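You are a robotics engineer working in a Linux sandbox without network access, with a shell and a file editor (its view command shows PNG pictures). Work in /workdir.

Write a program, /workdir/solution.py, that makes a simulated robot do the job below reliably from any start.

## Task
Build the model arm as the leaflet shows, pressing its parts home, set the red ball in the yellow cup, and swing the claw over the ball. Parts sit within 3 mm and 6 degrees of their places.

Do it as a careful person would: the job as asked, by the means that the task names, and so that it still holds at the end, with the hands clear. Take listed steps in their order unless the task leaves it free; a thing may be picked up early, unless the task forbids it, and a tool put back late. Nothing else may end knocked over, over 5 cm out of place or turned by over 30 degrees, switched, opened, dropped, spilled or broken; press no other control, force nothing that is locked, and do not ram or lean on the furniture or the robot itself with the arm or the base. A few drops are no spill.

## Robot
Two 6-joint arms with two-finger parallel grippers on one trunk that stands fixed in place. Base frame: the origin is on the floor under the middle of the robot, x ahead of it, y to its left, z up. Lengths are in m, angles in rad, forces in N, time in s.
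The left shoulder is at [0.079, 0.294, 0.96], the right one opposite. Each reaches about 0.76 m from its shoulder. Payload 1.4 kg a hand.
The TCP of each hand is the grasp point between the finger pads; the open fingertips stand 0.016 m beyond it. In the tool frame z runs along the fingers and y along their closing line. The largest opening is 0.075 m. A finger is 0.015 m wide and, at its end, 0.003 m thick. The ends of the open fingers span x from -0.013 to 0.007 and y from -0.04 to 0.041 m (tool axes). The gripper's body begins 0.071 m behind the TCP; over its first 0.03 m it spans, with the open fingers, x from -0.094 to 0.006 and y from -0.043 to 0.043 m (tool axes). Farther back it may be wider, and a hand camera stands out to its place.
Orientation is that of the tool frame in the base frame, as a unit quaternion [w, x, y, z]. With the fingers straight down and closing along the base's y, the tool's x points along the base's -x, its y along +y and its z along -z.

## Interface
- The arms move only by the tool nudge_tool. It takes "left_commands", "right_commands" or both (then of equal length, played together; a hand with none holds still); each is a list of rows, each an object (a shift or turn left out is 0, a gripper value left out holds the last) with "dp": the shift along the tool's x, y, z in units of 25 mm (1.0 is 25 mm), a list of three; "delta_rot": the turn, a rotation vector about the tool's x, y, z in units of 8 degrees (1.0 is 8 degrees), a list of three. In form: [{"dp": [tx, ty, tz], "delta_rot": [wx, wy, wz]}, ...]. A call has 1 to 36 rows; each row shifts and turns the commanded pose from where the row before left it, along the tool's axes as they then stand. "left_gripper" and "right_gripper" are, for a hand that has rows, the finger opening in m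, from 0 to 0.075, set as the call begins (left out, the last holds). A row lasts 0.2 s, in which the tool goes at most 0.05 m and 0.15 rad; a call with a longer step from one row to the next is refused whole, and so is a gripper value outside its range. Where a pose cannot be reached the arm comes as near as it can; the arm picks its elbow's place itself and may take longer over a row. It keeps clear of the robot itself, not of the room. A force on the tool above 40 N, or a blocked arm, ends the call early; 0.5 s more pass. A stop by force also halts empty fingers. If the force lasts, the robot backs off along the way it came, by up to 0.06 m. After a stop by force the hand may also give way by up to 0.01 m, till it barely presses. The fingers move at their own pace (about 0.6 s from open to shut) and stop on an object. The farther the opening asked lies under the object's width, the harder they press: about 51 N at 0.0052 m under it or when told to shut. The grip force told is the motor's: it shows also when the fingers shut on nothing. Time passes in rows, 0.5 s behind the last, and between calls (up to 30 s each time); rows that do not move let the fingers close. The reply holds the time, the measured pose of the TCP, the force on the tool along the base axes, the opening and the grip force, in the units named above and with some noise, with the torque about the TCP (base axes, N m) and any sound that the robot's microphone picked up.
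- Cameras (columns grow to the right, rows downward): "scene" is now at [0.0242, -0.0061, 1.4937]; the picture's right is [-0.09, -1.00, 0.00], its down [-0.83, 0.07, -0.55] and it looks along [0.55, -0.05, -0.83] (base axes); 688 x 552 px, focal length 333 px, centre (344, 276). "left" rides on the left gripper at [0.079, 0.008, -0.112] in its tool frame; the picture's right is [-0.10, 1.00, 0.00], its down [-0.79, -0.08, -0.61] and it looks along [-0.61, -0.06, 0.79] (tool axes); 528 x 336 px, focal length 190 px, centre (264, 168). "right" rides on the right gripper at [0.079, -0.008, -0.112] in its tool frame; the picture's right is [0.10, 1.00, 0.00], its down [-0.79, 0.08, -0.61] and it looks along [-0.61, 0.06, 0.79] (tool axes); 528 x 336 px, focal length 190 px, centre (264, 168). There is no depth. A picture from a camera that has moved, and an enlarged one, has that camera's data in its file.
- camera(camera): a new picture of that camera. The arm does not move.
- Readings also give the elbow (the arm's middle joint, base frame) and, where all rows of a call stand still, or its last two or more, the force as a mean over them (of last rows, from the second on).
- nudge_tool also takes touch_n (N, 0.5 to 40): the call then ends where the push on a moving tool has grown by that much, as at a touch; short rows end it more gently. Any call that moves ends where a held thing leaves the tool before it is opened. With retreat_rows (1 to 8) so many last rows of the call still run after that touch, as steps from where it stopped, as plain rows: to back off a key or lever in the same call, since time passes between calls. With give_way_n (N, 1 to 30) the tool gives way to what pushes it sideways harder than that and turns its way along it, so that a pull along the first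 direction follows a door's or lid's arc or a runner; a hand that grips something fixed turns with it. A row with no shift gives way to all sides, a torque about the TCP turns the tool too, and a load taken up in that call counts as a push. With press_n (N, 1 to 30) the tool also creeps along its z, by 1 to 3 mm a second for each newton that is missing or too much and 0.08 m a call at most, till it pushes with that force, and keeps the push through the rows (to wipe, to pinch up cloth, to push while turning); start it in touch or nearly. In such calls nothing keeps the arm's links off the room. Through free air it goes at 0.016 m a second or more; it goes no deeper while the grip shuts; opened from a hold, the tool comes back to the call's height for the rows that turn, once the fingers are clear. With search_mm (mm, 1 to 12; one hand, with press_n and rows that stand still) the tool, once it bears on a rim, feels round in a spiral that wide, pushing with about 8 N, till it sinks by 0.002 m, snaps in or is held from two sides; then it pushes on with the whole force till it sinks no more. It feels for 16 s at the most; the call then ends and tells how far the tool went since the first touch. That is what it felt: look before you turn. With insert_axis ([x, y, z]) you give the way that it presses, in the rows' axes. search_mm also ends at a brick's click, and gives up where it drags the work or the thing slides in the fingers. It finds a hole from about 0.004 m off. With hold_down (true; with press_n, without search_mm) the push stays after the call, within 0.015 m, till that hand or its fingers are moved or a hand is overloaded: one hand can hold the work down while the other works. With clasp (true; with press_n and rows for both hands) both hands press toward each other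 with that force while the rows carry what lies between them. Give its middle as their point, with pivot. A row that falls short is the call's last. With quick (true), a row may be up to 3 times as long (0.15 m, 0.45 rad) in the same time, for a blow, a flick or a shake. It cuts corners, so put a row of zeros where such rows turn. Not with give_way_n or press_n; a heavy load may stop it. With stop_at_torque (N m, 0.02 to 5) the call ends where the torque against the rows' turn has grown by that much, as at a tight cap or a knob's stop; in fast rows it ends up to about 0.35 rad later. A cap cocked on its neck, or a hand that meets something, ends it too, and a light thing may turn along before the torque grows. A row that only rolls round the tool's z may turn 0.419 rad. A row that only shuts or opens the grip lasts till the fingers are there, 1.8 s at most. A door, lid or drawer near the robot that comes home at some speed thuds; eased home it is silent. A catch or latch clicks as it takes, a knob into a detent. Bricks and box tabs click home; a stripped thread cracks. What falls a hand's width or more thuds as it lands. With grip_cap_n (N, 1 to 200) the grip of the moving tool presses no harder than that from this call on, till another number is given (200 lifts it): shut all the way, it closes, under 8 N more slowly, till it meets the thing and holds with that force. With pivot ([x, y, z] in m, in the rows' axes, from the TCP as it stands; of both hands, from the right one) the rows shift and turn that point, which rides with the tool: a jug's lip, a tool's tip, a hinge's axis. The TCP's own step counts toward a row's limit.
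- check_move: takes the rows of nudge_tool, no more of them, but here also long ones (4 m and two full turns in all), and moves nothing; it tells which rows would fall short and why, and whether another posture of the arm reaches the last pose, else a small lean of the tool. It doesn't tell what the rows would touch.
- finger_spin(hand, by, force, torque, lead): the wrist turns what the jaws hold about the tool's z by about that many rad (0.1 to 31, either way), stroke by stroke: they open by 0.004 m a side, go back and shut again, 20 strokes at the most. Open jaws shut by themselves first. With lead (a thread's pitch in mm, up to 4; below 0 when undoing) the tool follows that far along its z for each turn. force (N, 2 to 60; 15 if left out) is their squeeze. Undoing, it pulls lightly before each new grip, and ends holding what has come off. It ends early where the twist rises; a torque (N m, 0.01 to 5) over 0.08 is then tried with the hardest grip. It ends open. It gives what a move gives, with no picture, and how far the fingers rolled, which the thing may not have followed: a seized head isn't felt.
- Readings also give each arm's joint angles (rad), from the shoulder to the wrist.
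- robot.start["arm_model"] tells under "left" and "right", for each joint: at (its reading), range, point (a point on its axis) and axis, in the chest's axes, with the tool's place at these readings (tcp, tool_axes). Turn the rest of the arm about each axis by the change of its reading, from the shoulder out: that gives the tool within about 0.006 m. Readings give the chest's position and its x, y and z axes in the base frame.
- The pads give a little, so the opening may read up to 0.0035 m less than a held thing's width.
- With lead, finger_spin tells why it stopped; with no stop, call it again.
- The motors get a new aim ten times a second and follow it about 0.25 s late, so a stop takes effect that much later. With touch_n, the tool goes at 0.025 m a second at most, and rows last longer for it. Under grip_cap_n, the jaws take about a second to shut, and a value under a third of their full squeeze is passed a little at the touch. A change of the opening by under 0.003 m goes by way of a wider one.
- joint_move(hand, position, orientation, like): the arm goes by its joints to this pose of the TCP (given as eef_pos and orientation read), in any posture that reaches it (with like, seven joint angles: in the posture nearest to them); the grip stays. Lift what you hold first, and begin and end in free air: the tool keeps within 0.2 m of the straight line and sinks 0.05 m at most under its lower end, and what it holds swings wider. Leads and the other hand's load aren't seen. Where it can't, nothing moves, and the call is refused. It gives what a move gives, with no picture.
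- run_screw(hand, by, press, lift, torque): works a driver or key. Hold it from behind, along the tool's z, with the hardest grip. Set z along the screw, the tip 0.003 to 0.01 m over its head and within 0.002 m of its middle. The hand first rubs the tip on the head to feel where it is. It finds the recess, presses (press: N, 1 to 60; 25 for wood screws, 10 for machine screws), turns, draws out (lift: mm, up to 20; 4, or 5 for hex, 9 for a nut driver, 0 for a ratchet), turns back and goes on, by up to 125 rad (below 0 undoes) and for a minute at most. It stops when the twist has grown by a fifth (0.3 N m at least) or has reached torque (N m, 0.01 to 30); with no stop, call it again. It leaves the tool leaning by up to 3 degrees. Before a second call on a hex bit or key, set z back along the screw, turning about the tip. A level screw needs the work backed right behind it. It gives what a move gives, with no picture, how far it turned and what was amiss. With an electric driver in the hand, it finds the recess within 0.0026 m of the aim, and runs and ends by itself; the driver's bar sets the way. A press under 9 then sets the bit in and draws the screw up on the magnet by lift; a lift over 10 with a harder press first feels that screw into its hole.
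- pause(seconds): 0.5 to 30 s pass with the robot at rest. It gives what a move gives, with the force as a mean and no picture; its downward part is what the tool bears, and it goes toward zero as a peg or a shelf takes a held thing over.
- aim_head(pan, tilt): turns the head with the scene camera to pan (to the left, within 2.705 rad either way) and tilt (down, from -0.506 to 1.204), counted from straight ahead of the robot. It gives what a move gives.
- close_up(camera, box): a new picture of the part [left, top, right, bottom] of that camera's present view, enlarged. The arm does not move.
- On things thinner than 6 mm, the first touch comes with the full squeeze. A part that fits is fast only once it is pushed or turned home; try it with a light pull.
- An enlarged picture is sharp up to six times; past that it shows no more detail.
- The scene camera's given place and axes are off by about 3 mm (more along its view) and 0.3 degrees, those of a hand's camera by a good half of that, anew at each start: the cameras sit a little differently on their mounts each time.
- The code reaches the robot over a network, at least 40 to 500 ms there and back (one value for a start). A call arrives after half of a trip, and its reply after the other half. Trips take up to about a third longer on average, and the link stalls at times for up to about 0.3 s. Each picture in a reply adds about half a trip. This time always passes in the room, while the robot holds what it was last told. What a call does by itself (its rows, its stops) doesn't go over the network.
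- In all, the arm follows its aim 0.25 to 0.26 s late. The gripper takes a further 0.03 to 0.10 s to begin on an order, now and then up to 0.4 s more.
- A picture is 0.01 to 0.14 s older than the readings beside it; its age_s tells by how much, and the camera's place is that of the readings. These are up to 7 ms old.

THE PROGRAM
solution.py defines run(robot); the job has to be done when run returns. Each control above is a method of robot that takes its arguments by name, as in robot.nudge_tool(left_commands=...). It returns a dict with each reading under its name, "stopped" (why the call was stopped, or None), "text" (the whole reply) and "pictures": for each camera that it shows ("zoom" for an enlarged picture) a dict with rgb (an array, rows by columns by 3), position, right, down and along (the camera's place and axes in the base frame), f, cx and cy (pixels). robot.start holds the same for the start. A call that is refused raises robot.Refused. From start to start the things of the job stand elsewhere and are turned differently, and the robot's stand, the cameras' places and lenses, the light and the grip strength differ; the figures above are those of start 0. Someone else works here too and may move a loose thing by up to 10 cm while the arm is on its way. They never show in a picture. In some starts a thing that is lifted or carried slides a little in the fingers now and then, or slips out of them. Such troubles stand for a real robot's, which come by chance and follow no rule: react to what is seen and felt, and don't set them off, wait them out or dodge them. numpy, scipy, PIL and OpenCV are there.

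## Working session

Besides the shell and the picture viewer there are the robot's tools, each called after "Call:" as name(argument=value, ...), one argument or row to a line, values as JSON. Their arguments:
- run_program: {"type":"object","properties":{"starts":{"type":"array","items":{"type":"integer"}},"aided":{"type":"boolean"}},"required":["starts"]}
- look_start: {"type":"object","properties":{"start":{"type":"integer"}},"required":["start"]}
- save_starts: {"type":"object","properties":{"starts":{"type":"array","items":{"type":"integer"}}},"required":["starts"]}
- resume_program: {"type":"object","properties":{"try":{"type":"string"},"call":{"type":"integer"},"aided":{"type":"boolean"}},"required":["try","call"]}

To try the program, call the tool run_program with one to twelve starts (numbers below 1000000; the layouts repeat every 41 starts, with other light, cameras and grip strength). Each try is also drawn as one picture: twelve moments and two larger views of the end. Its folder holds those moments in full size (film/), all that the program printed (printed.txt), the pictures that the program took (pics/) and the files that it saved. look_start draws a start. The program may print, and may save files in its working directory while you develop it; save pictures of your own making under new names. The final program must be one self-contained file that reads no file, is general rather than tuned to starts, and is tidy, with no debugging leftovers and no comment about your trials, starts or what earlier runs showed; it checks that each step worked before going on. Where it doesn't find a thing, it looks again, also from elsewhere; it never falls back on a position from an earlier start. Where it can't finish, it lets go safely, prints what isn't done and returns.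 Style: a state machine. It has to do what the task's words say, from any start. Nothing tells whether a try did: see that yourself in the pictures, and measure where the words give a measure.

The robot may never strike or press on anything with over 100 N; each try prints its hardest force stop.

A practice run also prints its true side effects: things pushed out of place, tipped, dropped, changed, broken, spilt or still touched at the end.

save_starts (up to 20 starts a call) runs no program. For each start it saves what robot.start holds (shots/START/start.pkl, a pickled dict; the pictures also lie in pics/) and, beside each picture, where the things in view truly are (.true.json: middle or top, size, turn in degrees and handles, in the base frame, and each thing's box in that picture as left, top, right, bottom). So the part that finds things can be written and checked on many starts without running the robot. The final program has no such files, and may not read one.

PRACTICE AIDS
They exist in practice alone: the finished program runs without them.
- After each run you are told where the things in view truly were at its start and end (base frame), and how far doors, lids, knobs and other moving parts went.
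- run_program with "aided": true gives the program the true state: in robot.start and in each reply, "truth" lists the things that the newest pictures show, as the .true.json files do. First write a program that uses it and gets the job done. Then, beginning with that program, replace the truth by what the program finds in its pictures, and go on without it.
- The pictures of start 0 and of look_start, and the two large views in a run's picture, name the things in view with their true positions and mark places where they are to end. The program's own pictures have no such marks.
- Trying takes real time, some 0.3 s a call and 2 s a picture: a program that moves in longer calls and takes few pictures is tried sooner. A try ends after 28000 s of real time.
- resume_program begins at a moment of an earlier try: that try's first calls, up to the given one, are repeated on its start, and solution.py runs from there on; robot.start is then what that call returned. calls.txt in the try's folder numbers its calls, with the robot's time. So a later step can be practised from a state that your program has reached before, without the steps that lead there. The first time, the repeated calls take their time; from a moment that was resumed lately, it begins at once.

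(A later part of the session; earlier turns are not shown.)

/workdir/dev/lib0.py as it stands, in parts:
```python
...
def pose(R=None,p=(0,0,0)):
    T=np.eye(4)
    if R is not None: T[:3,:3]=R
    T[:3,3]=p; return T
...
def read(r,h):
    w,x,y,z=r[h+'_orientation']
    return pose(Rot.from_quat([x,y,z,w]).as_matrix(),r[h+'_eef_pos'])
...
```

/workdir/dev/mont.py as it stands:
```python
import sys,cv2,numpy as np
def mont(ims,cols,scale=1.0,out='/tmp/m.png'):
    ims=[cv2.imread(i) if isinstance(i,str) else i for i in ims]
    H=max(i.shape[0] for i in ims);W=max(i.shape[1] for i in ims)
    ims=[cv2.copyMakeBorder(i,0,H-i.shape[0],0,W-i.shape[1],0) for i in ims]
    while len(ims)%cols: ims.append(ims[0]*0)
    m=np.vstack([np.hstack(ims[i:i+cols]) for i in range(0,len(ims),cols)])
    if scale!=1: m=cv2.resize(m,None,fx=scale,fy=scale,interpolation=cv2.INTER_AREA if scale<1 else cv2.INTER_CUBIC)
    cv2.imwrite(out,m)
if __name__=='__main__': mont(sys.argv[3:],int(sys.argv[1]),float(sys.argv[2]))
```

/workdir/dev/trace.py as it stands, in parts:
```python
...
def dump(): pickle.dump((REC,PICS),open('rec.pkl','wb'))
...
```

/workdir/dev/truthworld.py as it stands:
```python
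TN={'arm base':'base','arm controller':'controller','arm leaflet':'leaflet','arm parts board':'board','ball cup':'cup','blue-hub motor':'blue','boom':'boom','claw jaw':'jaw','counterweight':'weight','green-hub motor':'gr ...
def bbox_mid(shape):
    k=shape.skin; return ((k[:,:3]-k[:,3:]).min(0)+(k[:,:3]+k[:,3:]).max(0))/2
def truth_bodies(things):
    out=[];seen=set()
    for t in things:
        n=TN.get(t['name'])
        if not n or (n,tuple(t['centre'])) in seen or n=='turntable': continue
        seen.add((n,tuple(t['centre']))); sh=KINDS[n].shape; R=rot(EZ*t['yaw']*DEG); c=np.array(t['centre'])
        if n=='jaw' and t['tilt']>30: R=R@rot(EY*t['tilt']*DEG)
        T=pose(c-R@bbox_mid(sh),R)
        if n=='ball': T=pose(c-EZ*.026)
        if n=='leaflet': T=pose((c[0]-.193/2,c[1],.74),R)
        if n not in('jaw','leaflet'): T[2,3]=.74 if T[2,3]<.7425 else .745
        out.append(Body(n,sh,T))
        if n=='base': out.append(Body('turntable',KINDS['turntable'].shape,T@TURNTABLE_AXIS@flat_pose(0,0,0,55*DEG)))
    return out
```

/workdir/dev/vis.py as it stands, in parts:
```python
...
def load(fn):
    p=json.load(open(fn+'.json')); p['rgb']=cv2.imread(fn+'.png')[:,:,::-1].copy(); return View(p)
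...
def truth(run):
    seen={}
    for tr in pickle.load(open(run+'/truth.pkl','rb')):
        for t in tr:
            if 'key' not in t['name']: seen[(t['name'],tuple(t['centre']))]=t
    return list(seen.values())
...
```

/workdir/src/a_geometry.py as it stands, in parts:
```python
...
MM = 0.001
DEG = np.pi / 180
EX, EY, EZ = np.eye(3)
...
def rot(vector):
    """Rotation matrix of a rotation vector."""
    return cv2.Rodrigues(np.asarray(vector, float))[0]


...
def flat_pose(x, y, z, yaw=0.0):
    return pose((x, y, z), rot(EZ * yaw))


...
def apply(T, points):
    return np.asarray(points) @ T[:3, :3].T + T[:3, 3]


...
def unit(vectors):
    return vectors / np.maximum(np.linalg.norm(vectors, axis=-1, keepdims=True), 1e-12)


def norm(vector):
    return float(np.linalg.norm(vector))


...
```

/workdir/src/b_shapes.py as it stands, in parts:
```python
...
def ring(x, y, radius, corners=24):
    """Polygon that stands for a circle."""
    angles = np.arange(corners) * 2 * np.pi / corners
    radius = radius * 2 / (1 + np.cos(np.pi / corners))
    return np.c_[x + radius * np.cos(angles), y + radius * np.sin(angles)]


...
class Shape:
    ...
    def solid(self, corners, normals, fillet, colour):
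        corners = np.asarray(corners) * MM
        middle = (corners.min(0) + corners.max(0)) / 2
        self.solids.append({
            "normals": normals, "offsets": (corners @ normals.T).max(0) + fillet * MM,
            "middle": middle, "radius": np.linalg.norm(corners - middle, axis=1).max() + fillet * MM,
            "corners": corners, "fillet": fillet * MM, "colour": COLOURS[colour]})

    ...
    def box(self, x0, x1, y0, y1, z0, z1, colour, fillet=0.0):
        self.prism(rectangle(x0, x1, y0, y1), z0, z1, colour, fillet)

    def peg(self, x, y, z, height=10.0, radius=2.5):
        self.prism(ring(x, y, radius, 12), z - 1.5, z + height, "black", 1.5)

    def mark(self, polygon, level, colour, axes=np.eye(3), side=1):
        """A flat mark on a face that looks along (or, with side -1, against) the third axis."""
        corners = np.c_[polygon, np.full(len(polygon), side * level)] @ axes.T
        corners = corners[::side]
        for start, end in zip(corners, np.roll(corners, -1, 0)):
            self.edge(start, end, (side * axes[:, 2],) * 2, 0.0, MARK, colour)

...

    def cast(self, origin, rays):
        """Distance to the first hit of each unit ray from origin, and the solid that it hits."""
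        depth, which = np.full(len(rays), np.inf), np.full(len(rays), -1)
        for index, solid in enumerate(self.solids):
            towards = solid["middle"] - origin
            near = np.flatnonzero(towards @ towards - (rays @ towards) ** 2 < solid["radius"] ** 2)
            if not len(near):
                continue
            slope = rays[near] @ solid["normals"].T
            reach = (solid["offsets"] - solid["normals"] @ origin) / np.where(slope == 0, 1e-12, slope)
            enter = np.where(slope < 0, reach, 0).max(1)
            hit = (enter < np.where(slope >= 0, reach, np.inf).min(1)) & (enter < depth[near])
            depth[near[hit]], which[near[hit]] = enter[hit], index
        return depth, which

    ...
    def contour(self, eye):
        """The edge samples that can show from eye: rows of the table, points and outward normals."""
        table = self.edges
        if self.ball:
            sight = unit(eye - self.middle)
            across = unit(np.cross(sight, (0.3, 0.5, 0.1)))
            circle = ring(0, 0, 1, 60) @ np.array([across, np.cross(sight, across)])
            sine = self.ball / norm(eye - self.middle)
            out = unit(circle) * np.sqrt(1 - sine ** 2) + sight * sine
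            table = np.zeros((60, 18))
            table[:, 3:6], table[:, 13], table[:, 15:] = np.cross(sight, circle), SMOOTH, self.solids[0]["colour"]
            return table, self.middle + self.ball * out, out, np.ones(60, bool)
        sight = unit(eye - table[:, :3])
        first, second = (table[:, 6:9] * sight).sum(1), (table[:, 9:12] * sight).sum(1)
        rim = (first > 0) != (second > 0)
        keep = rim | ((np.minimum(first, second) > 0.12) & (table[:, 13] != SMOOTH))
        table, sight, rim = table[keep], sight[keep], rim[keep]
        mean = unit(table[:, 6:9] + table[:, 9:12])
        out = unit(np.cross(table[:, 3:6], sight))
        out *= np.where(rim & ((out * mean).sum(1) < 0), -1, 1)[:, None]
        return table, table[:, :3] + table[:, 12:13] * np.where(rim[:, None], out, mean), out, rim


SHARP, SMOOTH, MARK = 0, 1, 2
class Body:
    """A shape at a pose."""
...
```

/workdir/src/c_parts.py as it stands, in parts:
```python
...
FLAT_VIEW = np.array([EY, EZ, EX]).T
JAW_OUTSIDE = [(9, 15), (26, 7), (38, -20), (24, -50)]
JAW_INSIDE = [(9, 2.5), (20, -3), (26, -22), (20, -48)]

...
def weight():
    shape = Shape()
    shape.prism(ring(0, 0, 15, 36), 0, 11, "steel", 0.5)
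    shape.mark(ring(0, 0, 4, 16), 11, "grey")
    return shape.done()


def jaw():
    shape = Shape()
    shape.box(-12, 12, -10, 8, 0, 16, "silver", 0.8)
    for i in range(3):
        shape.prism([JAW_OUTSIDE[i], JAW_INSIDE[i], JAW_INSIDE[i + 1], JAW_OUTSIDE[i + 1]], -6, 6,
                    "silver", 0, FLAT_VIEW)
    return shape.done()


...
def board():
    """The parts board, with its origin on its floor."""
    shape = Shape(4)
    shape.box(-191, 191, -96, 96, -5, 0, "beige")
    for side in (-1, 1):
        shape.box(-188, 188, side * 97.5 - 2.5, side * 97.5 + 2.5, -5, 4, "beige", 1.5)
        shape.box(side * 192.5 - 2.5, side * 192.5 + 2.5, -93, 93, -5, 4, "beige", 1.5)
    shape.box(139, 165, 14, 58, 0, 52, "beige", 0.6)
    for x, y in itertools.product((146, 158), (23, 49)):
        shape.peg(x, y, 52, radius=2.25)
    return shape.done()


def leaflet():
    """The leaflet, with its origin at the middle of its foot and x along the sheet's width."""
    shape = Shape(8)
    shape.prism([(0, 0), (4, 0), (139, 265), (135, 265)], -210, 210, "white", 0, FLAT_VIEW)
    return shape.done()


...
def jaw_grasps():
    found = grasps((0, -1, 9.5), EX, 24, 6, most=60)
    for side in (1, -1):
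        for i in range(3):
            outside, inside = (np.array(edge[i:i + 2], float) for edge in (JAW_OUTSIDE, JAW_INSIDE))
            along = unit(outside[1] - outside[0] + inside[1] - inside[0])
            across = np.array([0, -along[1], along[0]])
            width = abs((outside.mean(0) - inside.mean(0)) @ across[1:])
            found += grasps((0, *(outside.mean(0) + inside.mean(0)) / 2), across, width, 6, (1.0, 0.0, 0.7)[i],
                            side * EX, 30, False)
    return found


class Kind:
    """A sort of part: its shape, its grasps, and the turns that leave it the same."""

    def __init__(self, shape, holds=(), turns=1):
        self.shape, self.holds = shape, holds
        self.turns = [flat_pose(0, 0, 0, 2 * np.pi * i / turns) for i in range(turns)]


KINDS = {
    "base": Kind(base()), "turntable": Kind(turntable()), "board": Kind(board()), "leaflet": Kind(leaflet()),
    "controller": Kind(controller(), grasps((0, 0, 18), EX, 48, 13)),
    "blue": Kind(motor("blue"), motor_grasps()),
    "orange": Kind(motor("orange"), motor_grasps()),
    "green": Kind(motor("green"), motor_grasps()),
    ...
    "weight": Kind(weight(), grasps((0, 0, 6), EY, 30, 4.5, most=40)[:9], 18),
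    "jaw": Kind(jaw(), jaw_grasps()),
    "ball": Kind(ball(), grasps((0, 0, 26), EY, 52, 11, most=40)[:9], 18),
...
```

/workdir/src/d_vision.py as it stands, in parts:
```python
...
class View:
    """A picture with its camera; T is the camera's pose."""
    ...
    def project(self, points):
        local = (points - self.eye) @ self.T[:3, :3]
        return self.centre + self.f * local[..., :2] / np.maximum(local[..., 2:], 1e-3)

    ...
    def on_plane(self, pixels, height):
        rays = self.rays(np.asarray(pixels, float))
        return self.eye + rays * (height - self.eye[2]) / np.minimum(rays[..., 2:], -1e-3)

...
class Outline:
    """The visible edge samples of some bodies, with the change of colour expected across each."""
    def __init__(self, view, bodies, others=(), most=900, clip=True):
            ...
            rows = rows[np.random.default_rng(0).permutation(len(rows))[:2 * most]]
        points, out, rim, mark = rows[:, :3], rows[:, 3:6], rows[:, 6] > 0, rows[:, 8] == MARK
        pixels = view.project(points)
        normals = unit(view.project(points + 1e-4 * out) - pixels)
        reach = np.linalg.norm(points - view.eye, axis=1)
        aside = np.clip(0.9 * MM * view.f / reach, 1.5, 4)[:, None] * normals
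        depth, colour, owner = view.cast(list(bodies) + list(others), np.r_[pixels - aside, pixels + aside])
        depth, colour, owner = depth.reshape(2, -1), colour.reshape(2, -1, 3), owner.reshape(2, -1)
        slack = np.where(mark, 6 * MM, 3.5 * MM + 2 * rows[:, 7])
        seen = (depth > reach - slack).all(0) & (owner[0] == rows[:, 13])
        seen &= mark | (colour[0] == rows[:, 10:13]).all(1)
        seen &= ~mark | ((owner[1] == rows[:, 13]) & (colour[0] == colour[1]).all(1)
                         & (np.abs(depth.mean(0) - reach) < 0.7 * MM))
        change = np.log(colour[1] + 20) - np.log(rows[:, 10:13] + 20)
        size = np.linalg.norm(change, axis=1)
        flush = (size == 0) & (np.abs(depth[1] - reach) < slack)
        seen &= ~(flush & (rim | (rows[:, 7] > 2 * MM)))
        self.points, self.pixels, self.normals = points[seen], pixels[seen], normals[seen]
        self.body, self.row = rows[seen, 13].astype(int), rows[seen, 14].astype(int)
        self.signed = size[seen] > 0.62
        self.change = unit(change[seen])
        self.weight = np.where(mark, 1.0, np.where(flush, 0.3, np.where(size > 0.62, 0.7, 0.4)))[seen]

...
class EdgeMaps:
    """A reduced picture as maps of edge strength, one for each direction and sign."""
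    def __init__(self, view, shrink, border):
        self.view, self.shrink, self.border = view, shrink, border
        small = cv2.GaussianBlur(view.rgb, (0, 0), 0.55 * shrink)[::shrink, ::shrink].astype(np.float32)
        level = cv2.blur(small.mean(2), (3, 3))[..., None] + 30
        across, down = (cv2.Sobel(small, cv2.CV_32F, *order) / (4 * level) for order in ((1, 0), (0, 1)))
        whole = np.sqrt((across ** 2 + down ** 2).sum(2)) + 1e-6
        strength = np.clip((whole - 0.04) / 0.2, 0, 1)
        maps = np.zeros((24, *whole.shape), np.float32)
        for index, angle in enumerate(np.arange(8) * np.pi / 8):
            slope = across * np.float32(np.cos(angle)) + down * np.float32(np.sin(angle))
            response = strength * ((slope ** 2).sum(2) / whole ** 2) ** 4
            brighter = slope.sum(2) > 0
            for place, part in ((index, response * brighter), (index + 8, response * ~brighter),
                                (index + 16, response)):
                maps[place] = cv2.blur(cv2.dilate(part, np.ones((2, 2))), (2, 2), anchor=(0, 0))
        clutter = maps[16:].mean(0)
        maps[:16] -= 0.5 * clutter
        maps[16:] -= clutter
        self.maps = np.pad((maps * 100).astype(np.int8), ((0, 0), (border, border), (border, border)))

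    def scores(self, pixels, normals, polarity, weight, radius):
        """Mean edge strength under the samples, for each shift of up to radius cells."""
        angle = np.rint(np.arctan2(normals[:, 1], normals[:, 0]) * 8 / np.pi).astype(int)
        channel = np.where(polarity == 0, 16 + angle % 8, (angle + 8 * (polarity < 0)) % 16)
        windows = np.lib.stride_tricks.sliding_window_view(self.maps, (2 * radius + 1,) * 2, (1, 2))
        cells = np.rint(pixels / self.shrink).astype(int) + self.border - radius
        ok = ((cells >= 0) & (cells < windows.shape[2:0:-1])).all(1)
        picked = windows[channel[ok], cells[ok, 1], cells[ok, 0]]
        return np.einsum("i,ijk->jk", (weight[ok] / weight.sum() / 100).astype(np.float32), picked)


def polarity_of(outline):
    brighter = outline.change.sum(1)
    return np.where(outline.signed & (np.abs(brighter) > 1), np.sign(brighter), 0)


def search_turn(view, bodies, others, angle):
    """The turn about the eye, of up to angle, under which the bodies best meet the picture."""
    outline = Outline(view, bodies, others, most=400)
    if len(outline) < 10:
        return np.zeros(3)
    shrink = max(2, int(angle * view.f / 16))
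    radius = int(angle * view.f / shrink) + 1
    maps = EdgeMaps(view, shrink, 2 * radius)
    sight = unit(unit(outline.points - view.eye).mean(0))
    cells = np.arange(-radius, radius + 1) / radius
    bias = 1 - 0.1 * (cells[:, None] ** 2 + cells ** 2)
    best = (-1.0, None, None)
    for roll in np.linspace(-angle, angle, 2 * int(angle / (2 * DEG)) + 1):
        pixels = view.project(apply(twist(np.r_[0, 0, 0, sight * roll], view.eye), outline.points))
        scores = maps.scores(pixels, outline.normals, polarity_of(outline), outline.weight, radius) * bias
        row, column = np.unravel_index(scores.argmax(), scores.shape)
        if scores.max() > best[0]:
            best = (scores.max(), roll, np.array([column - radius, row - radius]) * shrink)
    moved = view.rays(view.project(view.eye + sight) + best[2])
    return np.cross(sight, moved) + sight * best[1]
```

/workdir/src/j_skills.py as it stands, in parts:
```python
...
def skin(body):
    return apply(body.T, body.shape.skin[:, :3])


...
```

View /tmp/m.png

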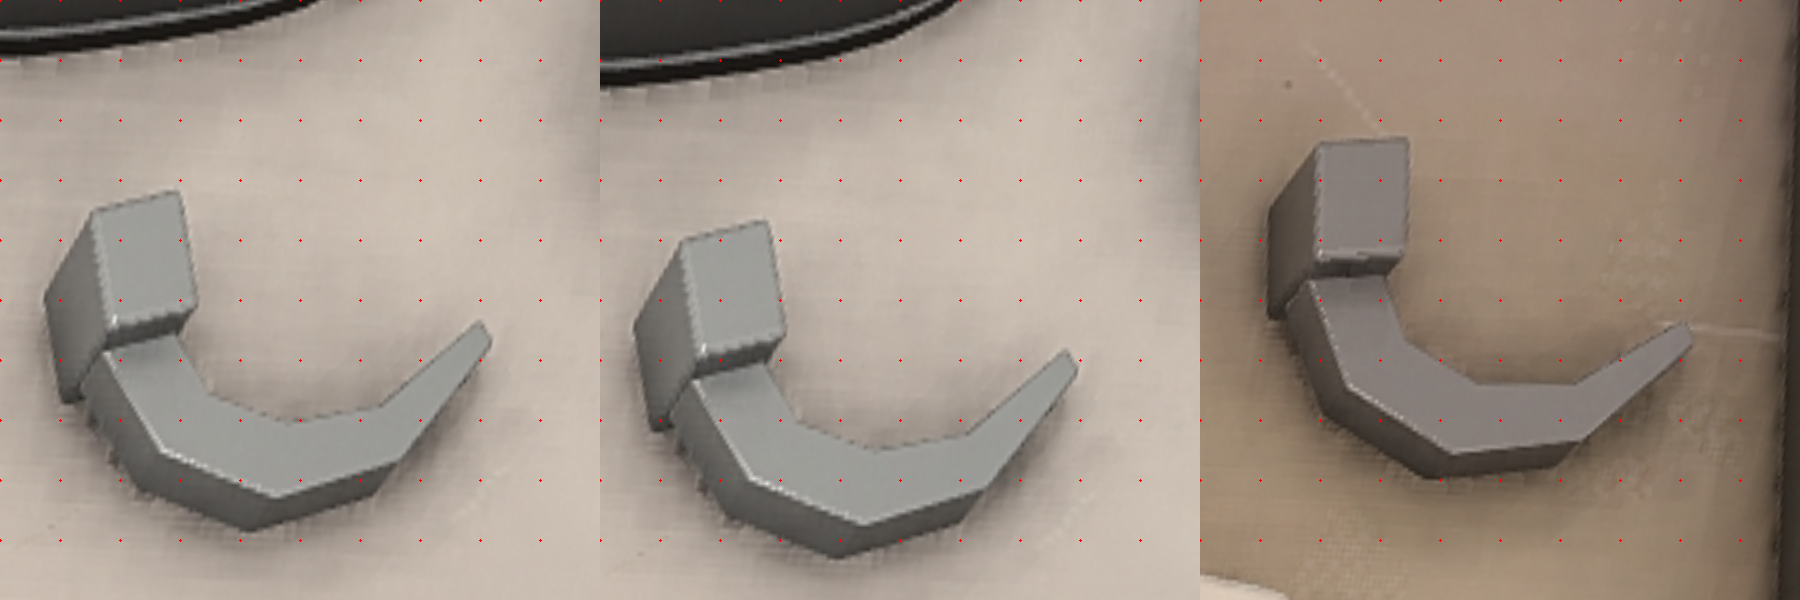

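```bash
cd /workdir; python3 - <<'P'
import re
s=open('src/c_parts.py').read()
s=s.replace('''JAW_OUTSIDE = [(9, 15), (26, 7), (38, -20), (24, -50)]
JAW_INSIDE = [(9, 2.5), (20, -3), (26, -22), (20, -48)]''','''JAW_OUTSIDE = [(9, 14), (25.5, 9), (36, -7), (36, -29), (23, -50)]
JAW_INSIDE = [(9, 2), (20, 0), (26, -12), (26, -29), (20, -49)]''')
s=s.replace('''    shape.box(-12, 12, -10, 8, 0, 16, "silver", 0.8)
    for i in range(3):''','''    shape.box(-12, 12, -10, 10, 0, 15, "silver", 0.8)
    for x in (-6, 6):
        shape.mark(ring(x, 0, 3, 12), 0, "dot", side=-1)
    for i in range(4):''')
s=s.replace('''    for side in (1, -1):
        for i in range(3):''','''    for side in (1, -1):
        for i in range(4):''').replace("(1.0, 0.0, 0.7)[i]","(1.0, 0.0, 0.3, 1.2)[i]")
s=s.replace('''        self.turns = [flat_pose(0, 0, 0, 2 * np.pi * i / turns) for i in range(turns)]
''','''        self.turns = [flat_pose(0, 0, 0, 2 * np.pi * i / turns) for i in range(turns)]
        self.outlines = {}
''')
open('src/c_parts.py','w').write(s)
s=open('src/b_shapes.py').read()
s=s.replace('''    def cast(self, origin, rays):''','''    def rests(self):
        """The poses in which the shape lies firmly on the plane z = 0, likeliest first."""
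        masses = np.array([ConvexHull(solid["corners"]).volume for solid in self.solids])
        centre = masses @ np.array([solid["corners"].mean(0) for solid in self.solids]) / masses.sum()
        corners = np.concatenate([solid["corners"] for solid in self.solids])
        fillets = np.concatenate([[solid["fillet"]] * len(solid["corners"]) for solid in self.solids])
        found = []
        for down in ConvexHull(corners).equations[:, :3]:
            depth = corners @ down + fillets
            turn = rot(unit(np.cross(down + 1e-9 * EX, -EZ)) * np.arccos(np.clip(-down[2], -1, 1)))
            foot = ((corners[depth > depth.max() - 1.2 * MM] - centre) @ turn.T)[:, :2]
            inside = cv2.pointPolygonTest(cv2.convexHull((foot / MM).astype(np.float32)), (0, 0), True) * MM
            firmness = inside / (depth.max() - centre @ down)
            if firmness > 0.12:
                found.append((firmness, down, pose(EZ * depth.max() - turn @ self.middle * (1, 1, 0), turn)))
        best = []
        for _, down, T in sorted(found, key=lambda rest: -rest[0]):
            if all(-other[2, :3] @ down < 0.9 for other in best):
                best.append(T)
        return best

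    def cast(self, origin, rays):''')
open('src/b_shapes.py','w').write(s)
s=open('src/d_vision.py').read()
s=s.replace('''        self.points, self.pixels, self.normals = points[seen], pixels[seen], normals[seen]
''','''        self.points, self.out, self.pixels, self.normals = points[seen], out[seen], pixels[seen], normals[seen]
''')
open('src/d_vision.py','w').write(s)
P
cat > /tmp/a.py <<'P'
exec(open('dev/vis.py').read())
for n,k in KINDS.items():
    if n in('ball','leaflet','board','base','turntable'): continue
    t=time.time(); r=k.shape.rests(); print(n,[(T[2,:3].round(2).tolist(),round(T[2,3]*1000,1)) for T in r],round(time.time()-t,2))
P
python3 /tmp/a.py; grep -h -A12 leaflet shots/1/pics/000_scene.true.json | tr -d ' \n' | head -c 600; python3 - <<'P'
import json
for s in (1,4,13):
  for t in json.load(open('/workdir/shots/%d/pics/000_scene.true.json'%s))['things']:
    if t['name'] in('arm leaflet','arm parts board','turntable','claw jaw'): print(t)
P
```

```text
controller [([0.0, 0.0, 1.0], np.float64(0.0)), ([-0.0, 0.0, -1.0], np.float64(32.0)), ([1.0, 0.0, 0.0], np.float64(24.0)), ([-1.0, 0.0, 0.0], np.float64(24.0)), ([-0.0, 1.0, 0.0], np.float64(38.0)), ([-0.0, -1.0, 0.0], np.float64(38.0))] 0.0
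blue [([0.0, 0.0, 1.0], np.float64(0.0)), ([-0.0, -1.0, 0.0], np.float64(15.0)), ([-0.0, 1.0, 0.0], np.float64(15.0)), ([0.02, 0.0, -1.0], np.float64(32.6)), ([-1.0, 0.0, 0.0], np.float64(30.0)), ([1.0, 0.0, 0.0], np.float64(30.0))] 0.02
orange [([0.0, 0.0, 1.0], np.float64(0.0)), ([-0.0, -1.0, 0.0], np.float64(15.0)), ([-0.0, 1.0, 0.0], np.float64(15.0)), ([-1.0, 0.0, 0.0], np.float64(30.0)), ([1.0, 0.0, 0.0], np.float64(30.0))] 0.02
green [([0.0, 0.0, 1.0], np.float64(0.0)), ([-0.0, -1.0, 0.0], np.float64(15.0)), ([-0.0, 1.0, 0.0], np.float64(15.0)), ([0.02, 0.0, -1.0], np.float64(32.6)), ([-1.0, 0.0, 0.0], np.float64(30.0)), ([1.0, 0.0, 0.0], np.float64(30.0))] 0.02
strut [([-0.0, 1.0, -0.02], np.float64(12.2)), ([-0.0, -1.0, -0.02], np.float64(12.2)), ([0.88, 0.0, -0.47], np.float64(26.9)), ([-0.97, 0.0, 0.24], np.float64(23.1)), ([0.0, 0.0, 1.0], np.float64(0.0))] 0.01
boom [([0.0, 0.0, 1.0], np.float64(0.0)), ([0.06, -1.0, 0.0], np.float64(14.3)), ([0.06, 1.0, 0.0], np.float64(14.3)), ([-0.1, 0.0, -1.0], np.float64(38.9))] 0.01
cup [([0.0, 0.0, 1.0], np.float64(0.0)), ([-0.0, 0.0, -1.0], np.float64(20.0)), ([-0.97, 0.26, -0.0], np.float64(20.0)), ([-0.26, -0.97, -0.0], np.float64(20.0)), ([0.97, -0.26, -0.0], np.float64(20.0)), ([0.26, 0.97, 0.0], np.float64(20.0)), ([-0.97, -0.26, -0.0], np.float64(20.0)), ([-0.26, 0.97, -0.0], np.float64(20.0)), ([0.26, -0.97, 0.0], np.float64(20.0)), ([0.97, 0.26, -0.0], np.float64(20.0)), ([0.71, 0.71, -0.0], np.float64(20.0)), ([-0.71, -0.71, 0.0], np.float64(20.0)), ([0.71, -0.71, -0.0], np.float64(20.0)), ([-0.71, 0.71, 0.0], np.float64(20.0))] 0.03
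weight [([-0.0, 0.0, -1.0], np.float64(11.0)), ([0.0, 0.0, 1.0], np.float64(0.0)), ([-0.97, 0.26, -0.0], np.float64(15.0)), ([0.26, 0.97, 0.0], np.float64(15.0)), ([-0.26, -0.97, -0.0], np.float64(15.0)), ([0.97, -0.26, -0.0], np.float64(15.0)), ([0.71, -0.71, 0.0], np.float64(15.0)), ([0.71, 0.71, -0.0], np.float64(15.0)), ([-0.71, 0.71, -0.0], np.float64(15.0)), ([-0.71, -0.71, 0.0], np.float64(15.0)), ([0.26, -0.97, 0.0], np.float64(15.0)), ([0.97, 0.26, -0.0], np.float64(15.0)), ([-0.97, -0.26, 0.0], np.float64(15.0)), ([-0.26, 0.97, 0.0], np.float64(15.0))] 0.02
jaw [([-0.0, 0.86, 0.51], np.float64(8.3)), ([0.99, -0.11, 0.07], np.float64(12.9)), ([-0.99, -0.11, 0.07], np.float64(12.9)), ([-0.0, -0.3, -0.95], np.float64(17.1)), ([-0.0, -0.84, -0.55], np.float64(26.3))] 0.01
{'name': 'claw jaw', 'centre': [0.42, -0.072, 0.756], 'size': [0.024, 0.046, 0.067], 'yaw': -175.0, 'tilt': 89, 'foot_top_z': [0.739, 0.772], 'box': [301, 273, 331, 289]}
{'name': 'claw jaw', 'centre': [0.514, -0.292, 0.751], 'size': [0.024, 0.046, 0.067], 'yaw': 6.0, 'tilt': 89, 'foot_top_z': [0.734, 0.767], 'box': [370, 225, 397, 241]}
{'name': 'turntable', 'centre': [0.477, -0.424, 0.766], 'moves': 'turns', 'axis': [0.0, 0.0, -1.0], 'pivot': [0.477, -0.424, 0.756], 'now': 0.0, 'shut_open': [0.0, 100.0], 'box': [426, 218, 449, 240]}
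{'name': 'claw jaw', 'centre': [0.602, -0.022, 0.779], 'size': [0.024, 0.046, 0.067], 'yaw': -90.0, 'tilt': 2, 'foot_top_z': [0.745, 0.814], 'box': [326, 219, 334, 229]}
{'name': 'claw jaw', 'centre': [0.55, -0.022, 0.779], 'size': [0.024, 0.046, 0.067], 'yaw': 90.0, 'tilt': 2, 'foot_top_z': [0.745, 0.814], 'box': [326, 229, 335, 251]}
{'name': 'turntable', 'centre': [0.509, -0.289, 0.766], 'moves': 'turns', 'axis': [0.0, 0.0, -1.0], 'pivot': [0.509, -0.289, 0.756], 'now': 0.0, 'shut_open': [0.0, 100.0], 'box': [421, 240, 434, 260]}
{'name': 'arm parts board', 'centre': [0.54, 0.13, 0.774], 'size': [0.39, 0.2, 0.068], 'yaw': -90.0, 'tilt': 0, 'foot_top_z': [0.74, 0.808], 'box': [212, 225, 349, 290]}
{'name': 'claw jaw', 'centre': [0.552, 0.078, 0.779], 'size': [0.024, 0.046, 0.067], 'yaw': -90.0, 'tilt': 2, 'foot_top_z': [0.745, 0.814], 'box': [328, 250, 336, 259]}
{'name': 'claw jaw', 'centre': [0.5, 0.078, 0.779], 'size': [0.024, 0.046, 0.067], 'yaw': 90.0, 'tilt': 2, 'foot_top_z': [0.745, 0.814], 'box': [327, 259, 335, 278]}
{'name': 'turntable', 'centre': [0.459, -0.099, 0.766], 'moves': 'turns', 'axis': [0.0, 0.0, -1.0], 'pivot': [0.459, -0.099, 0.756], 'now': 0.0, 'shut_open': [0.0, 100.0]}
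{'name': 'arm parts board', 'centre': [0.49, 0.23, 0.774], 'size': [0.39, 0.2, 0.068], 'yaw': -90.0, 'tilt': 0, 'foot_top_z': [0.74, 0.808], 'box': [223, 251, 346, 305]}
{'name': 'arm leaflet', 'centre': [0.695, 0.118, 0.873], 'size': [0.42, 0.193, 0.265], 'yaw': -90.0, 'tilt': 0, 'foot_top_z': [0.74, 1.005], 'box': [260, 160, 391, 255]}
```

```bash
cd /workdir; python3 - <<'P'
s=open('src/b_shapes.py').read()
a=s.index('    def rests(self):'); b=s.index('    def cast(self, origin, rays):')
s=s[:a]+'''    def resting(self, up):
        """The pose with the given direction up, on the plane z = 0 and with the middle over the origin."""
        up = unit(np.array(up, float))
        turn = rot(unit(np.cross(up + 1e-9 * EX, EZ)) * np.arccos(up[2]))
        return pose(-turn @ self.middle * (1, 1, 0) - EZ * (self.skin[:, :3] @ up - self.skin[:, 3]).min(), turn)

'''+s[b:]
open('src/b_shapes.py','w').write(s)
s=open('src/c_parts.py').read()
s=s.replace('''    def __init__(self, shape, holds=(), turns=1):
        self.shape, self.holds = shape, holds
''','''    def __init__(self, shape, holds=(), turns=1, ups=(EZ,)):
        self.shape, self.holds = shape, holds
        self.rests = [shape.resting(up) for up in ups]
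''').replace('''"jaw": Kind(jaw(), jaw_grasps()),''','''"jaw": Kind(jaw(), jaw_grasps(), ups=[(1, -0.13, 0.06), (-1, -0.13, 0.06)]),''')
s=s.replace('shape.box(139, 165, 14, 58, 0, 52,','shape.box(139, 165, 14, 58, 0, 53,').replace('shape.peg(x, y, 52, radius','shape.peg(x, y, 53, radius')
s=s.replace('''[(0, 0), (4, 0), (139, 265), (135, 265)]''','''[(0, 0), (4, 0), (139, 265), (135, 265)]''')
open('src/c_parts.py','w').write(s)
P
cat > src/h_survey.py <<'P'
# ---------------------------------------------------------------------------------------------
# Finding things on the desk
# ---------------------------------------------------------------------------------------------

def level_view(views, floor, region, pixel=0.5 * MM):
    """Pictures from one eye, redrawn as one that looks straight down on a region (x0, x1, y0, y1)."""
    eye = views[0].eye
    size = (int((region[3] - region[2]) / pixel), int((region[1] - region[0]) / pixel))
    level = View({"rgb": np.zeros((*size[::-1], 3)), "position": eye, "right": -EY, "down": -EX, "along": -EZ,
                  "f": (eye[2] - floor) / pixel,
                  "cx": (region[3] - eye[1]) / pixel, "cy": (region[1] - eye[0]) / pixel})
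    for view in views:
        lenses = [np.array([[v.f, 0, v.centre[0]], [0, v.f, v.centre[1]], [0, 0, 1]]) for v in (level, view)]
        warp = lenses[0] @ level.T[:3, :3].T @ view.T[:3, :3] @ np.linalg.inv(lenses[1])
        covered = cv2.warpPerspective(np.ones(view.rgb.shape[:2], np.uint8), warp, size, flags=cv2.INTER_NEAREST) > 0
        level.rgb[covered] = cv2.warpPerspective(view.rgb, warp, size, flags=cv2.INTER_CUBIC,
                                                 borderMode=cv2.BORDER_REPLICATE)[covered]
    return level


class Finder:
    """Tries a shape at every place and turn in a level view."""

    SHRINK = 4

    def __init__(self, view, floor):
        self.view, self.floor = view, floor
        self.maps = EdgeMaps(view, self.SHRINK, 100)
        self.cell = self.SHRINK * (view.eye[2] - floor) / view.f

    @staticmethod
    def template(kind, rest, eye):
        """Edge samples of a resting shape that show from about the direction of eye."""
        bearing = int(np.rint(np.arctan2(eye[1], eye[0]) / (20 * DEG))) % 18
        slope = int(np.rint(np.arctan2(norm(eye[:2]), eye[2]) / (20 * DEG)))
        key = (rest.tobytes(), bearing, slope)
        if key not in kind.outlines:
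            turn = rot(EZ * bearing * 20 * DEG) @ rot(EY * slope * 20 * DEG)
            view = View({"rgb": np.zeros((1, 1, 3)), "position": 0.9 * turn[:, 2], "right": turn[:, 1],
                         "down": turn[:, 0], "along": -turn[:, 2], "f": 1500, "cx": 0, "cy": 0})
            outline = Outline(view, [Body("", kind.shape, rest)], most=300, clip=False)
            some = np.linspace(0, len(outline) - 1, 80).astype(int)
            kind.outlines[key] = (outline.points[some], outline.out[some], polarity_of(outline)[some])
        return kind.outlines[key]

    def places(self, kind, rest, region, count):
        """The best poses of a shape in one way of resting, with its middle within the region."""
        view, shape = self.view, kind.shape
        level = apply(rest, shape.middle)[2]
        radius = int(np.clip(0.8 * (view.eye[2] - self.floor) / level, 12, 48))
        stride = 2 * radius * self.cell
        yaws = 1 if len(kind.turns) > 1 and rest[2, 2] ** 2 > 0.9 else int(2.6 * shape.radius / self.cell)
        turns = [rot(EZ * 2 * np.pi * i / yaws) for i in range(yaws)]
        found = []
        for x, y in itertools.product(*(np.arange(low + stride / 2, high + stride / 2, stride)
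                                        for low, high in (region[:2], region[2:]))):
            foot = np.array([x, y, self.floor])
            scores = []
            for turn in turns:
                points, out, polarity = self.template(kind, rest, (view.eye - foot) @ turn)
                points = points @ turn.T + foot
                pixels = view.project(points)
                normals = view.project(points + 1e-4 * out @ turn.T) - pixels
                scores.append(self.maps.scores(pixels, normals, polarity, radius))
            best = np.max(scores, axis=0)
            rows, columns = np.nonzero((best == cv2.dilate(best, np.ones((7, 7)))) & (best > 0.1))
            for index in np.argsort(-best[rows, columns])[:count]:
                row, column = rows[index], columns[index]
                pixel = view.project(foot + level * EZ) + (np.array([column, row]) - radius) * self.SHRINK
                place = view.on_plane(pixel, self.floor + level) - level * EZ
                turn = turns[np.argmax([score[row, column] for score in scores])]
                found.append((best[row, column], pose(place, turn) @ rest))
        best = []
        for score, T in sorted(found, key=lambda entry: -entry[0]):
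            if len(best) < count and all(norm(T[:3, 3] - other[:3, 3]) > 8 * MM for _, other in best):
                best.append((score, T))
        return best
P
python3 - <<'P'
s=open('/workdir/src/d_vision.py').read()
s=s.replace('''    def scores(self, pixels, normals, polarity, weight, radius):''','''    def scores(self, pixels, normals, polarity, radius):''')
s=s.replace('''        windows = np.lib.stride_tricks.sliding_window_view(self.maps, (2 * radius + 1,) * 2, (1, 2))
''','''        if radius not in self.windows:
            self.windows[radius] = np.lib.stride_tricks.sliding_window_view(self.maps, (2 * radius + 1,) * 2, (1, 2))
        windows = self.windows[radius]
''')
s=s.replace('''        return np.einsum("i,ijk->jk", (weight[ok] / weight.sum() / 100).astype(np.float32), picked)''','''        return picked.sum(0, dtype=np.int16) / np.float32(40 * len(pixels))''')
s=s.replace('''(maps * 100).astype(np.int8), ((0, 0), (border, border), (border, border)))
''','''(maps * 40).astype(np.int8), ((0, 0), (border, border), (border, border)))
        self.windows = {}
''').replace("polarity_of(outline), outline.weight, radius)","polarity_of(outline), radius)")
open('/workdir/src/d_vision.py','w').write(s)
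P
cat >> dev/vis.py <<'P'
RUNS=[1,2,3,4,5,6,8,9,10,14,15,16]
def tiles(run): return [load(f[:-4]) for f in sorted(glob.glob(run+'/pics/*zoom.png'))[:8]]
P
cat > /tmp/a.py <<'P'
exec(open('dev/vis.py').read()); exec(open('dev/truthworld.py').read())
out={}
for s in map(int,sys.argv[1:]):
    r='runs/009_start%d'%s; t0=time.time(); v=level_view(tiles(r),.74,(.2,.82,-.72,.5)); F=Finder(v,.74); tb=truth_bodies(truth(r)); print(s,'prep %.1f'%(time.time()-t0))
    if s==1: cv2.imwrite('/tmp/m.png',cv2.resize(v.rgb[:,:,::-1],None,fx=.6,fy=.6,interpolation=cv2.INTER_AREA))
    for n,k in KINDS.items():
        if n in('leaflet','turntable','green'): continue
        t0=time.time(); c=F.places(k,k.rests[0],(.24,.76,-.68,.44),5)
        tr=[b.middle for b in tb if b.name==n or (n,b.name)==('blue','green')]
        print('  ',n,'%.1fs'%(time.time()-t0),' '.join('%.2f%s'%(sc,'*' if any(norm((apply(T,k.shape.middle)-m)[:2])<.012 for m in tr) else '') for sc,T in c))
        out[s,n]=c
    if 1:
        k=KINDS['jaw']; c=F.places(k,k.rests[1],(.24,.76,-.68,.44),5); tr=[b.middle for b in tb if b.name=='jaw']
        print('   jaw2',' '.join('%.2f%s'%(sc,'*' if any(norm((apply(T,k.shape.middle)-m)[:2])<.012 for m in tr) else '') for sc,T in c)); out[s,'jaw2']=c
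pickle.dump(out,open('/tmp/c%s.pkl'%sys.argv[1],'wb'))
P
python3 /tmp/a.py 1 6
```

```text
1 prep 3.3
   base 3.8s 0.42* 0.30* 0.28 0.28 0.27
   board 17.2s 0.44 0.40 0.39 0.37 0.36
   controller 1.4s 0.47* 0.34 0.33 0.33 0.32
   blue 1.4s 0.53* 0.50 0.48* 0.43 0.42
   orange 1.9s 0.54* 0.44 0.38 0.34 0.33
   strut 6.5s 0.43* 0.30 0.29 0.29 0.28
   boom 4.7s 0.48* 0.37 0.36 0.35 0.34
   cup 0.1s 0.62* 0.35 0.34 0.31 0.30
   weight 0.1s 0.49* 0.49 0.40* 0.31 0.26
   jaw 1.2s 0.35 0.33 0.32 0.29 0.29Traceback (most recent call last):
  File "/tmp/a.py", line 8, in <module>
    t0=time.time(); c=F.places(k,k.rests[0],(.24,.76,-.68,.44),5)
                      ~~~~~~~~^^^^^^^^^^^^^^^^^^^^^^^^^^^^^^^^^^^
  File "/workdir/src/h_survey.py", line 60, in places
    points, out, polarity = self.template(kind, rest, (view.eye - foot) @ turn)
                            ~~~~~~~~~~~~~^^^^^^^^^^^^^^^^^^^^^^^^^^^^^^^^^^^^^^
  File "/workdir/src/h_survey.py", line 43, in template
    kind.outlines[key] = (outline.points[some], outline.out[some], polarity_of(outline)[some])
                          ~~~~~~~~~~~~~~^^^^^^
IndexError: index 0 is out of bounds for axis 0 with size 0
```

```bash
cd /workdir; python3 - <<'P'
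s=open('/workdir/src/d_vision.py').read()
s=s.replace("slack = np.where(mark, 6 * MM, 3.5 * MM + 2 * rows[:, 7])","slack = np.choose(rows[:, 8].astype(int), [3.5 * MM + 2 * rows[:, 7], 9 * MM + rows[:, 7], 6 * MM])")
open('/workdir/src/d_vision.py','w').write(s)
s=open('/workdir/src/b_shapes.py').read()
s=s.replace('''            table[:, 3:6], table[:, 13], table[:, 15:] = np.cross(sight, circle), SMOOTH, self.solids[0]["colour"]
''','''            table[:, 12:14], table[:, 15:] = (self.ball, SMOOTH), self.solids[0]["colour"]
''')
open('/workdir/src/b_shapes.py','w').write(s)
P
sed -i "s/if n in('leaflet','turntable','green')/if n in('leaflet','turntable','green','board')/" /tmp/a.py
(python3 /tmp/a.py 1 2 3 4 5 6 > /tmp/o1 & python3 /tmp/a.py 8 9 10 14 15 16 >/tmp/o2; wait); cat /tmp/o1 /tmp/o2 | grep -E 'prep|jaw|ball'; echo; cat /tmp/o1 /tmp/o2 | grep -vE 'prep|jaw|ball' | awk '{print $1,$3,$4,$5}' | sort -s -k1,1 | awk '{if($1!=l)printf "\n%s:",$1; l=$1; printf " | %s %s %s",$2,$3,$4}'
```

```text
1 prep 4.8
   jaw 1.1s 0.35 0.33 0.32 0.29 0.29
   ball 0.1s 0.46* 0.44 0.36 0.35 0.34
   jaw2 0.38* 0.31 0.31* 0.29 0.29
2 prep 4.4
   jaw 0.8s 0.31 0.30 0.30 0.29 0.28
   ball 0.1s 0.56 0.35 0.34 0.33 0.32
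   jaw2 0.32 0.30 0.28 0.27 0.27
3 prep 3.7
   jaw 1.6s 0.35 0.34 0.30 0.29 0.29
   ball 0.2s 0.61* 0.52 0.38 0.34 0.31
   jaw2 0.38* 0.30 0.28 0.28 0.28
4 prep 6.1
   jaw 1.1s 0.32 0.32 0.29 0.29 0.26
   ball 0.1s 0.56* 0.40 0.39 0.32 0.32
   jaw2 0.31 0.30 0.28 0.26 0.26
5 prep 4.3
   jaw 1.5s 0.33 0.32 0.32 0.30 0.30
   ball 0.2s 0.64* 0.40 0.36 0.33 0.33
   jaw2 0.32 0.31* 0.30* 0.30 0.29
6 prep 4.2
   jaw 0.8s 0.34 0.34 0.31 0.30 0.30
   ball 0.1s 0.62* 0.40 0.37 0.33 0.33
   jaw2 0.31 0.30 0.28 0.27 0.27
8 prep 4.7
   jaw 1.1s 0.34 0.33 0.32 0.29 0.29
   ball 0.1s 0.63* 0.43 0.38 0.36 0.30
   jaw2 0.38* 0.33 0.32 0.31 0.30*
9 prep 4.3
   jaw 0.8s 0.31 0.30 0.30 0.29* 0.28
   ball 0.1s 0.70* 0.50 0.37 0.36 0.35
   jaw2 0.36* 0.32 0.31 0.30* 0.27
10 prep 3.5
   jaw 1.5s 0.30 0.30 0.29 0.28 0.28
   ball 0.1s 0.54* 0.34 0.31 0.31 0.30
   jaw2 0.29 0.29 0.28* 0.26 0.26
14 prep 6.5
   jaw 0.8s 0.33 0.33 0.32 0.30 0.29
   ball 0.1s 0.61* 0.44 0.38 0.36 0.35
   jaw2 0.29* 0.29 0.29 0.29 0.28
15 prep 4.2
   jaw 1.3s 0.34 0.33 0.30 0.29 0.29
   ball 0.1s 0.70* 0.50 0.37 0.33 0.31
   jaw2 0.31 0.30 0.29 0.29 0.28
16 prep 6.4
   jaw 1.2s 0.34 0.34 0.31 0.31 0.29
   ball 0.2s 0.60* 0.37 0.35 0.34 0.32
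   jaw2 0.31 0.30 0.30 0.29 0.29


base: | 0.38* 0.31* 0.28 | 0.43* 0.34 0.33 | 0.47* 0.42* 0.38 | 0.44* 0.39* 0.38 | 0.42* 0.35 0.32 | 0.42* 0.34 0.33* | 0.43* 0.34* 0.34 | 0.49* 0.36 0.34* | 0.45* 0.34 0.34 | 0.41* 0.37* 0.36* | 0.48* 0.37* 0.35* | 0.42* 0.36 0.32
blue: | 0.52* 0.51 0.48* | 0.46 0.44 0.44 | 0.49* 0.47* 0.47 | 0.51* 0.46 0.44* | 0.48* 0.43 0.40* | 0.48* 0.48* 0.47 | 0.55* 0.49* 0.44 | 0.44* 0.41* 0.40 | 0.52* 0.51* 0.45 | 0.48 0.47* 0.44* | 0.47 0.47* 0.45* | 0.52* 0.49 0.48*
boom: | 0.48* 0.37 0.36 | 0.50* 0.34 0.34 | 0.47* 0.39 0.36 | 0.47* 0.41 0.40 | 0.43* 0.36 0.35 | 0.47* 0.38 0.37 | 0.40* 0.34 0.33 | 0.35 0.35 0.33* | 0.51* 0.36 0.35 | 0.45* 0.41 0.39 | 0.41* 0.37 0.37 | 0.48* 0.35 0.34
controller: | 0.47* 0.34 0.33 | 0.60* 0.38 0.36 | 0.45* 0.35 0.33 | 0.45* 0.38 0.38 | 0.48* 0.37 0.36 | 0.50* 0.34 0.33 | 0.43* 0.37 0.35 | 0.46* 0.36 0.34 | 0.60* 0.35 0.35 | 0.54* 0.37 0.36 | 0.47* 0.36 0.35 | 0.46* 0.33 0.32
cup: | 0.61* 0.36 0.34 | 0.60* 0.35 0.33 | 0.68* 0.51 0.31 | 0.62* 0.32 0.28 | 0.62* 0.32 0.30 | 0.62* 0.45 0.31 | 0.61* 0.35 0.31 | 0.61* 0.35 0.31 | 0.61* 0.32 0.32 | 0.62* 0.38 0.31 | 0.69* 0.43 0.40 | 0.56* 0.35 0.32
orange: | 0.53* 0.41 0.38 | 0.49* 0.35 0.35 | 0.45* 0.38 0.38 | 0.52* 0.44 0.41 | 0.39 0.39* 0.37 | 0.46* 0.43 0.39 | 0.45* 0.41 0.37 | 0.45* 0.39 0.38 | 0.45 0.45* 0.44 | 0.47* 0.42 0.40 | 0.42* 0.40 0.39 | 0.52* 0.43 0.42
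strut: | 0.43* 0.30 0.29 | 0.48* 0.31 0.30 | 0.44* 0.29 0.28 | 0.42* 0.30 0.30 | 0.44* 0.31 0.30 | 0.38* 0.28 0.27 | 0.47* 0.30 0.30 | 0.37* 0.30 0.30 | 0.43* 0.35 0.29 | 0.45* 0.32 0.32 | 0.44* 0.33 0.30 | 0.45* 0.30 0.29
weight: | 0.50* 0.49 0.41* | 0.57* 0.49 0.46* | 0.57* 0.54 0.48* | 0.52* 0.50 0.46* | 0.49 0.47* 0.47* | 0.55* 0.52* 0.50 | 0.58* 0.55* 0.49 | 0.54* 0.53* 0.48 | 0.52* 0.50 0.49* | 0.55* 0.49 0.47* | 0.52* 0.51 0.49* | 0.55* 0.48* 0.44
```

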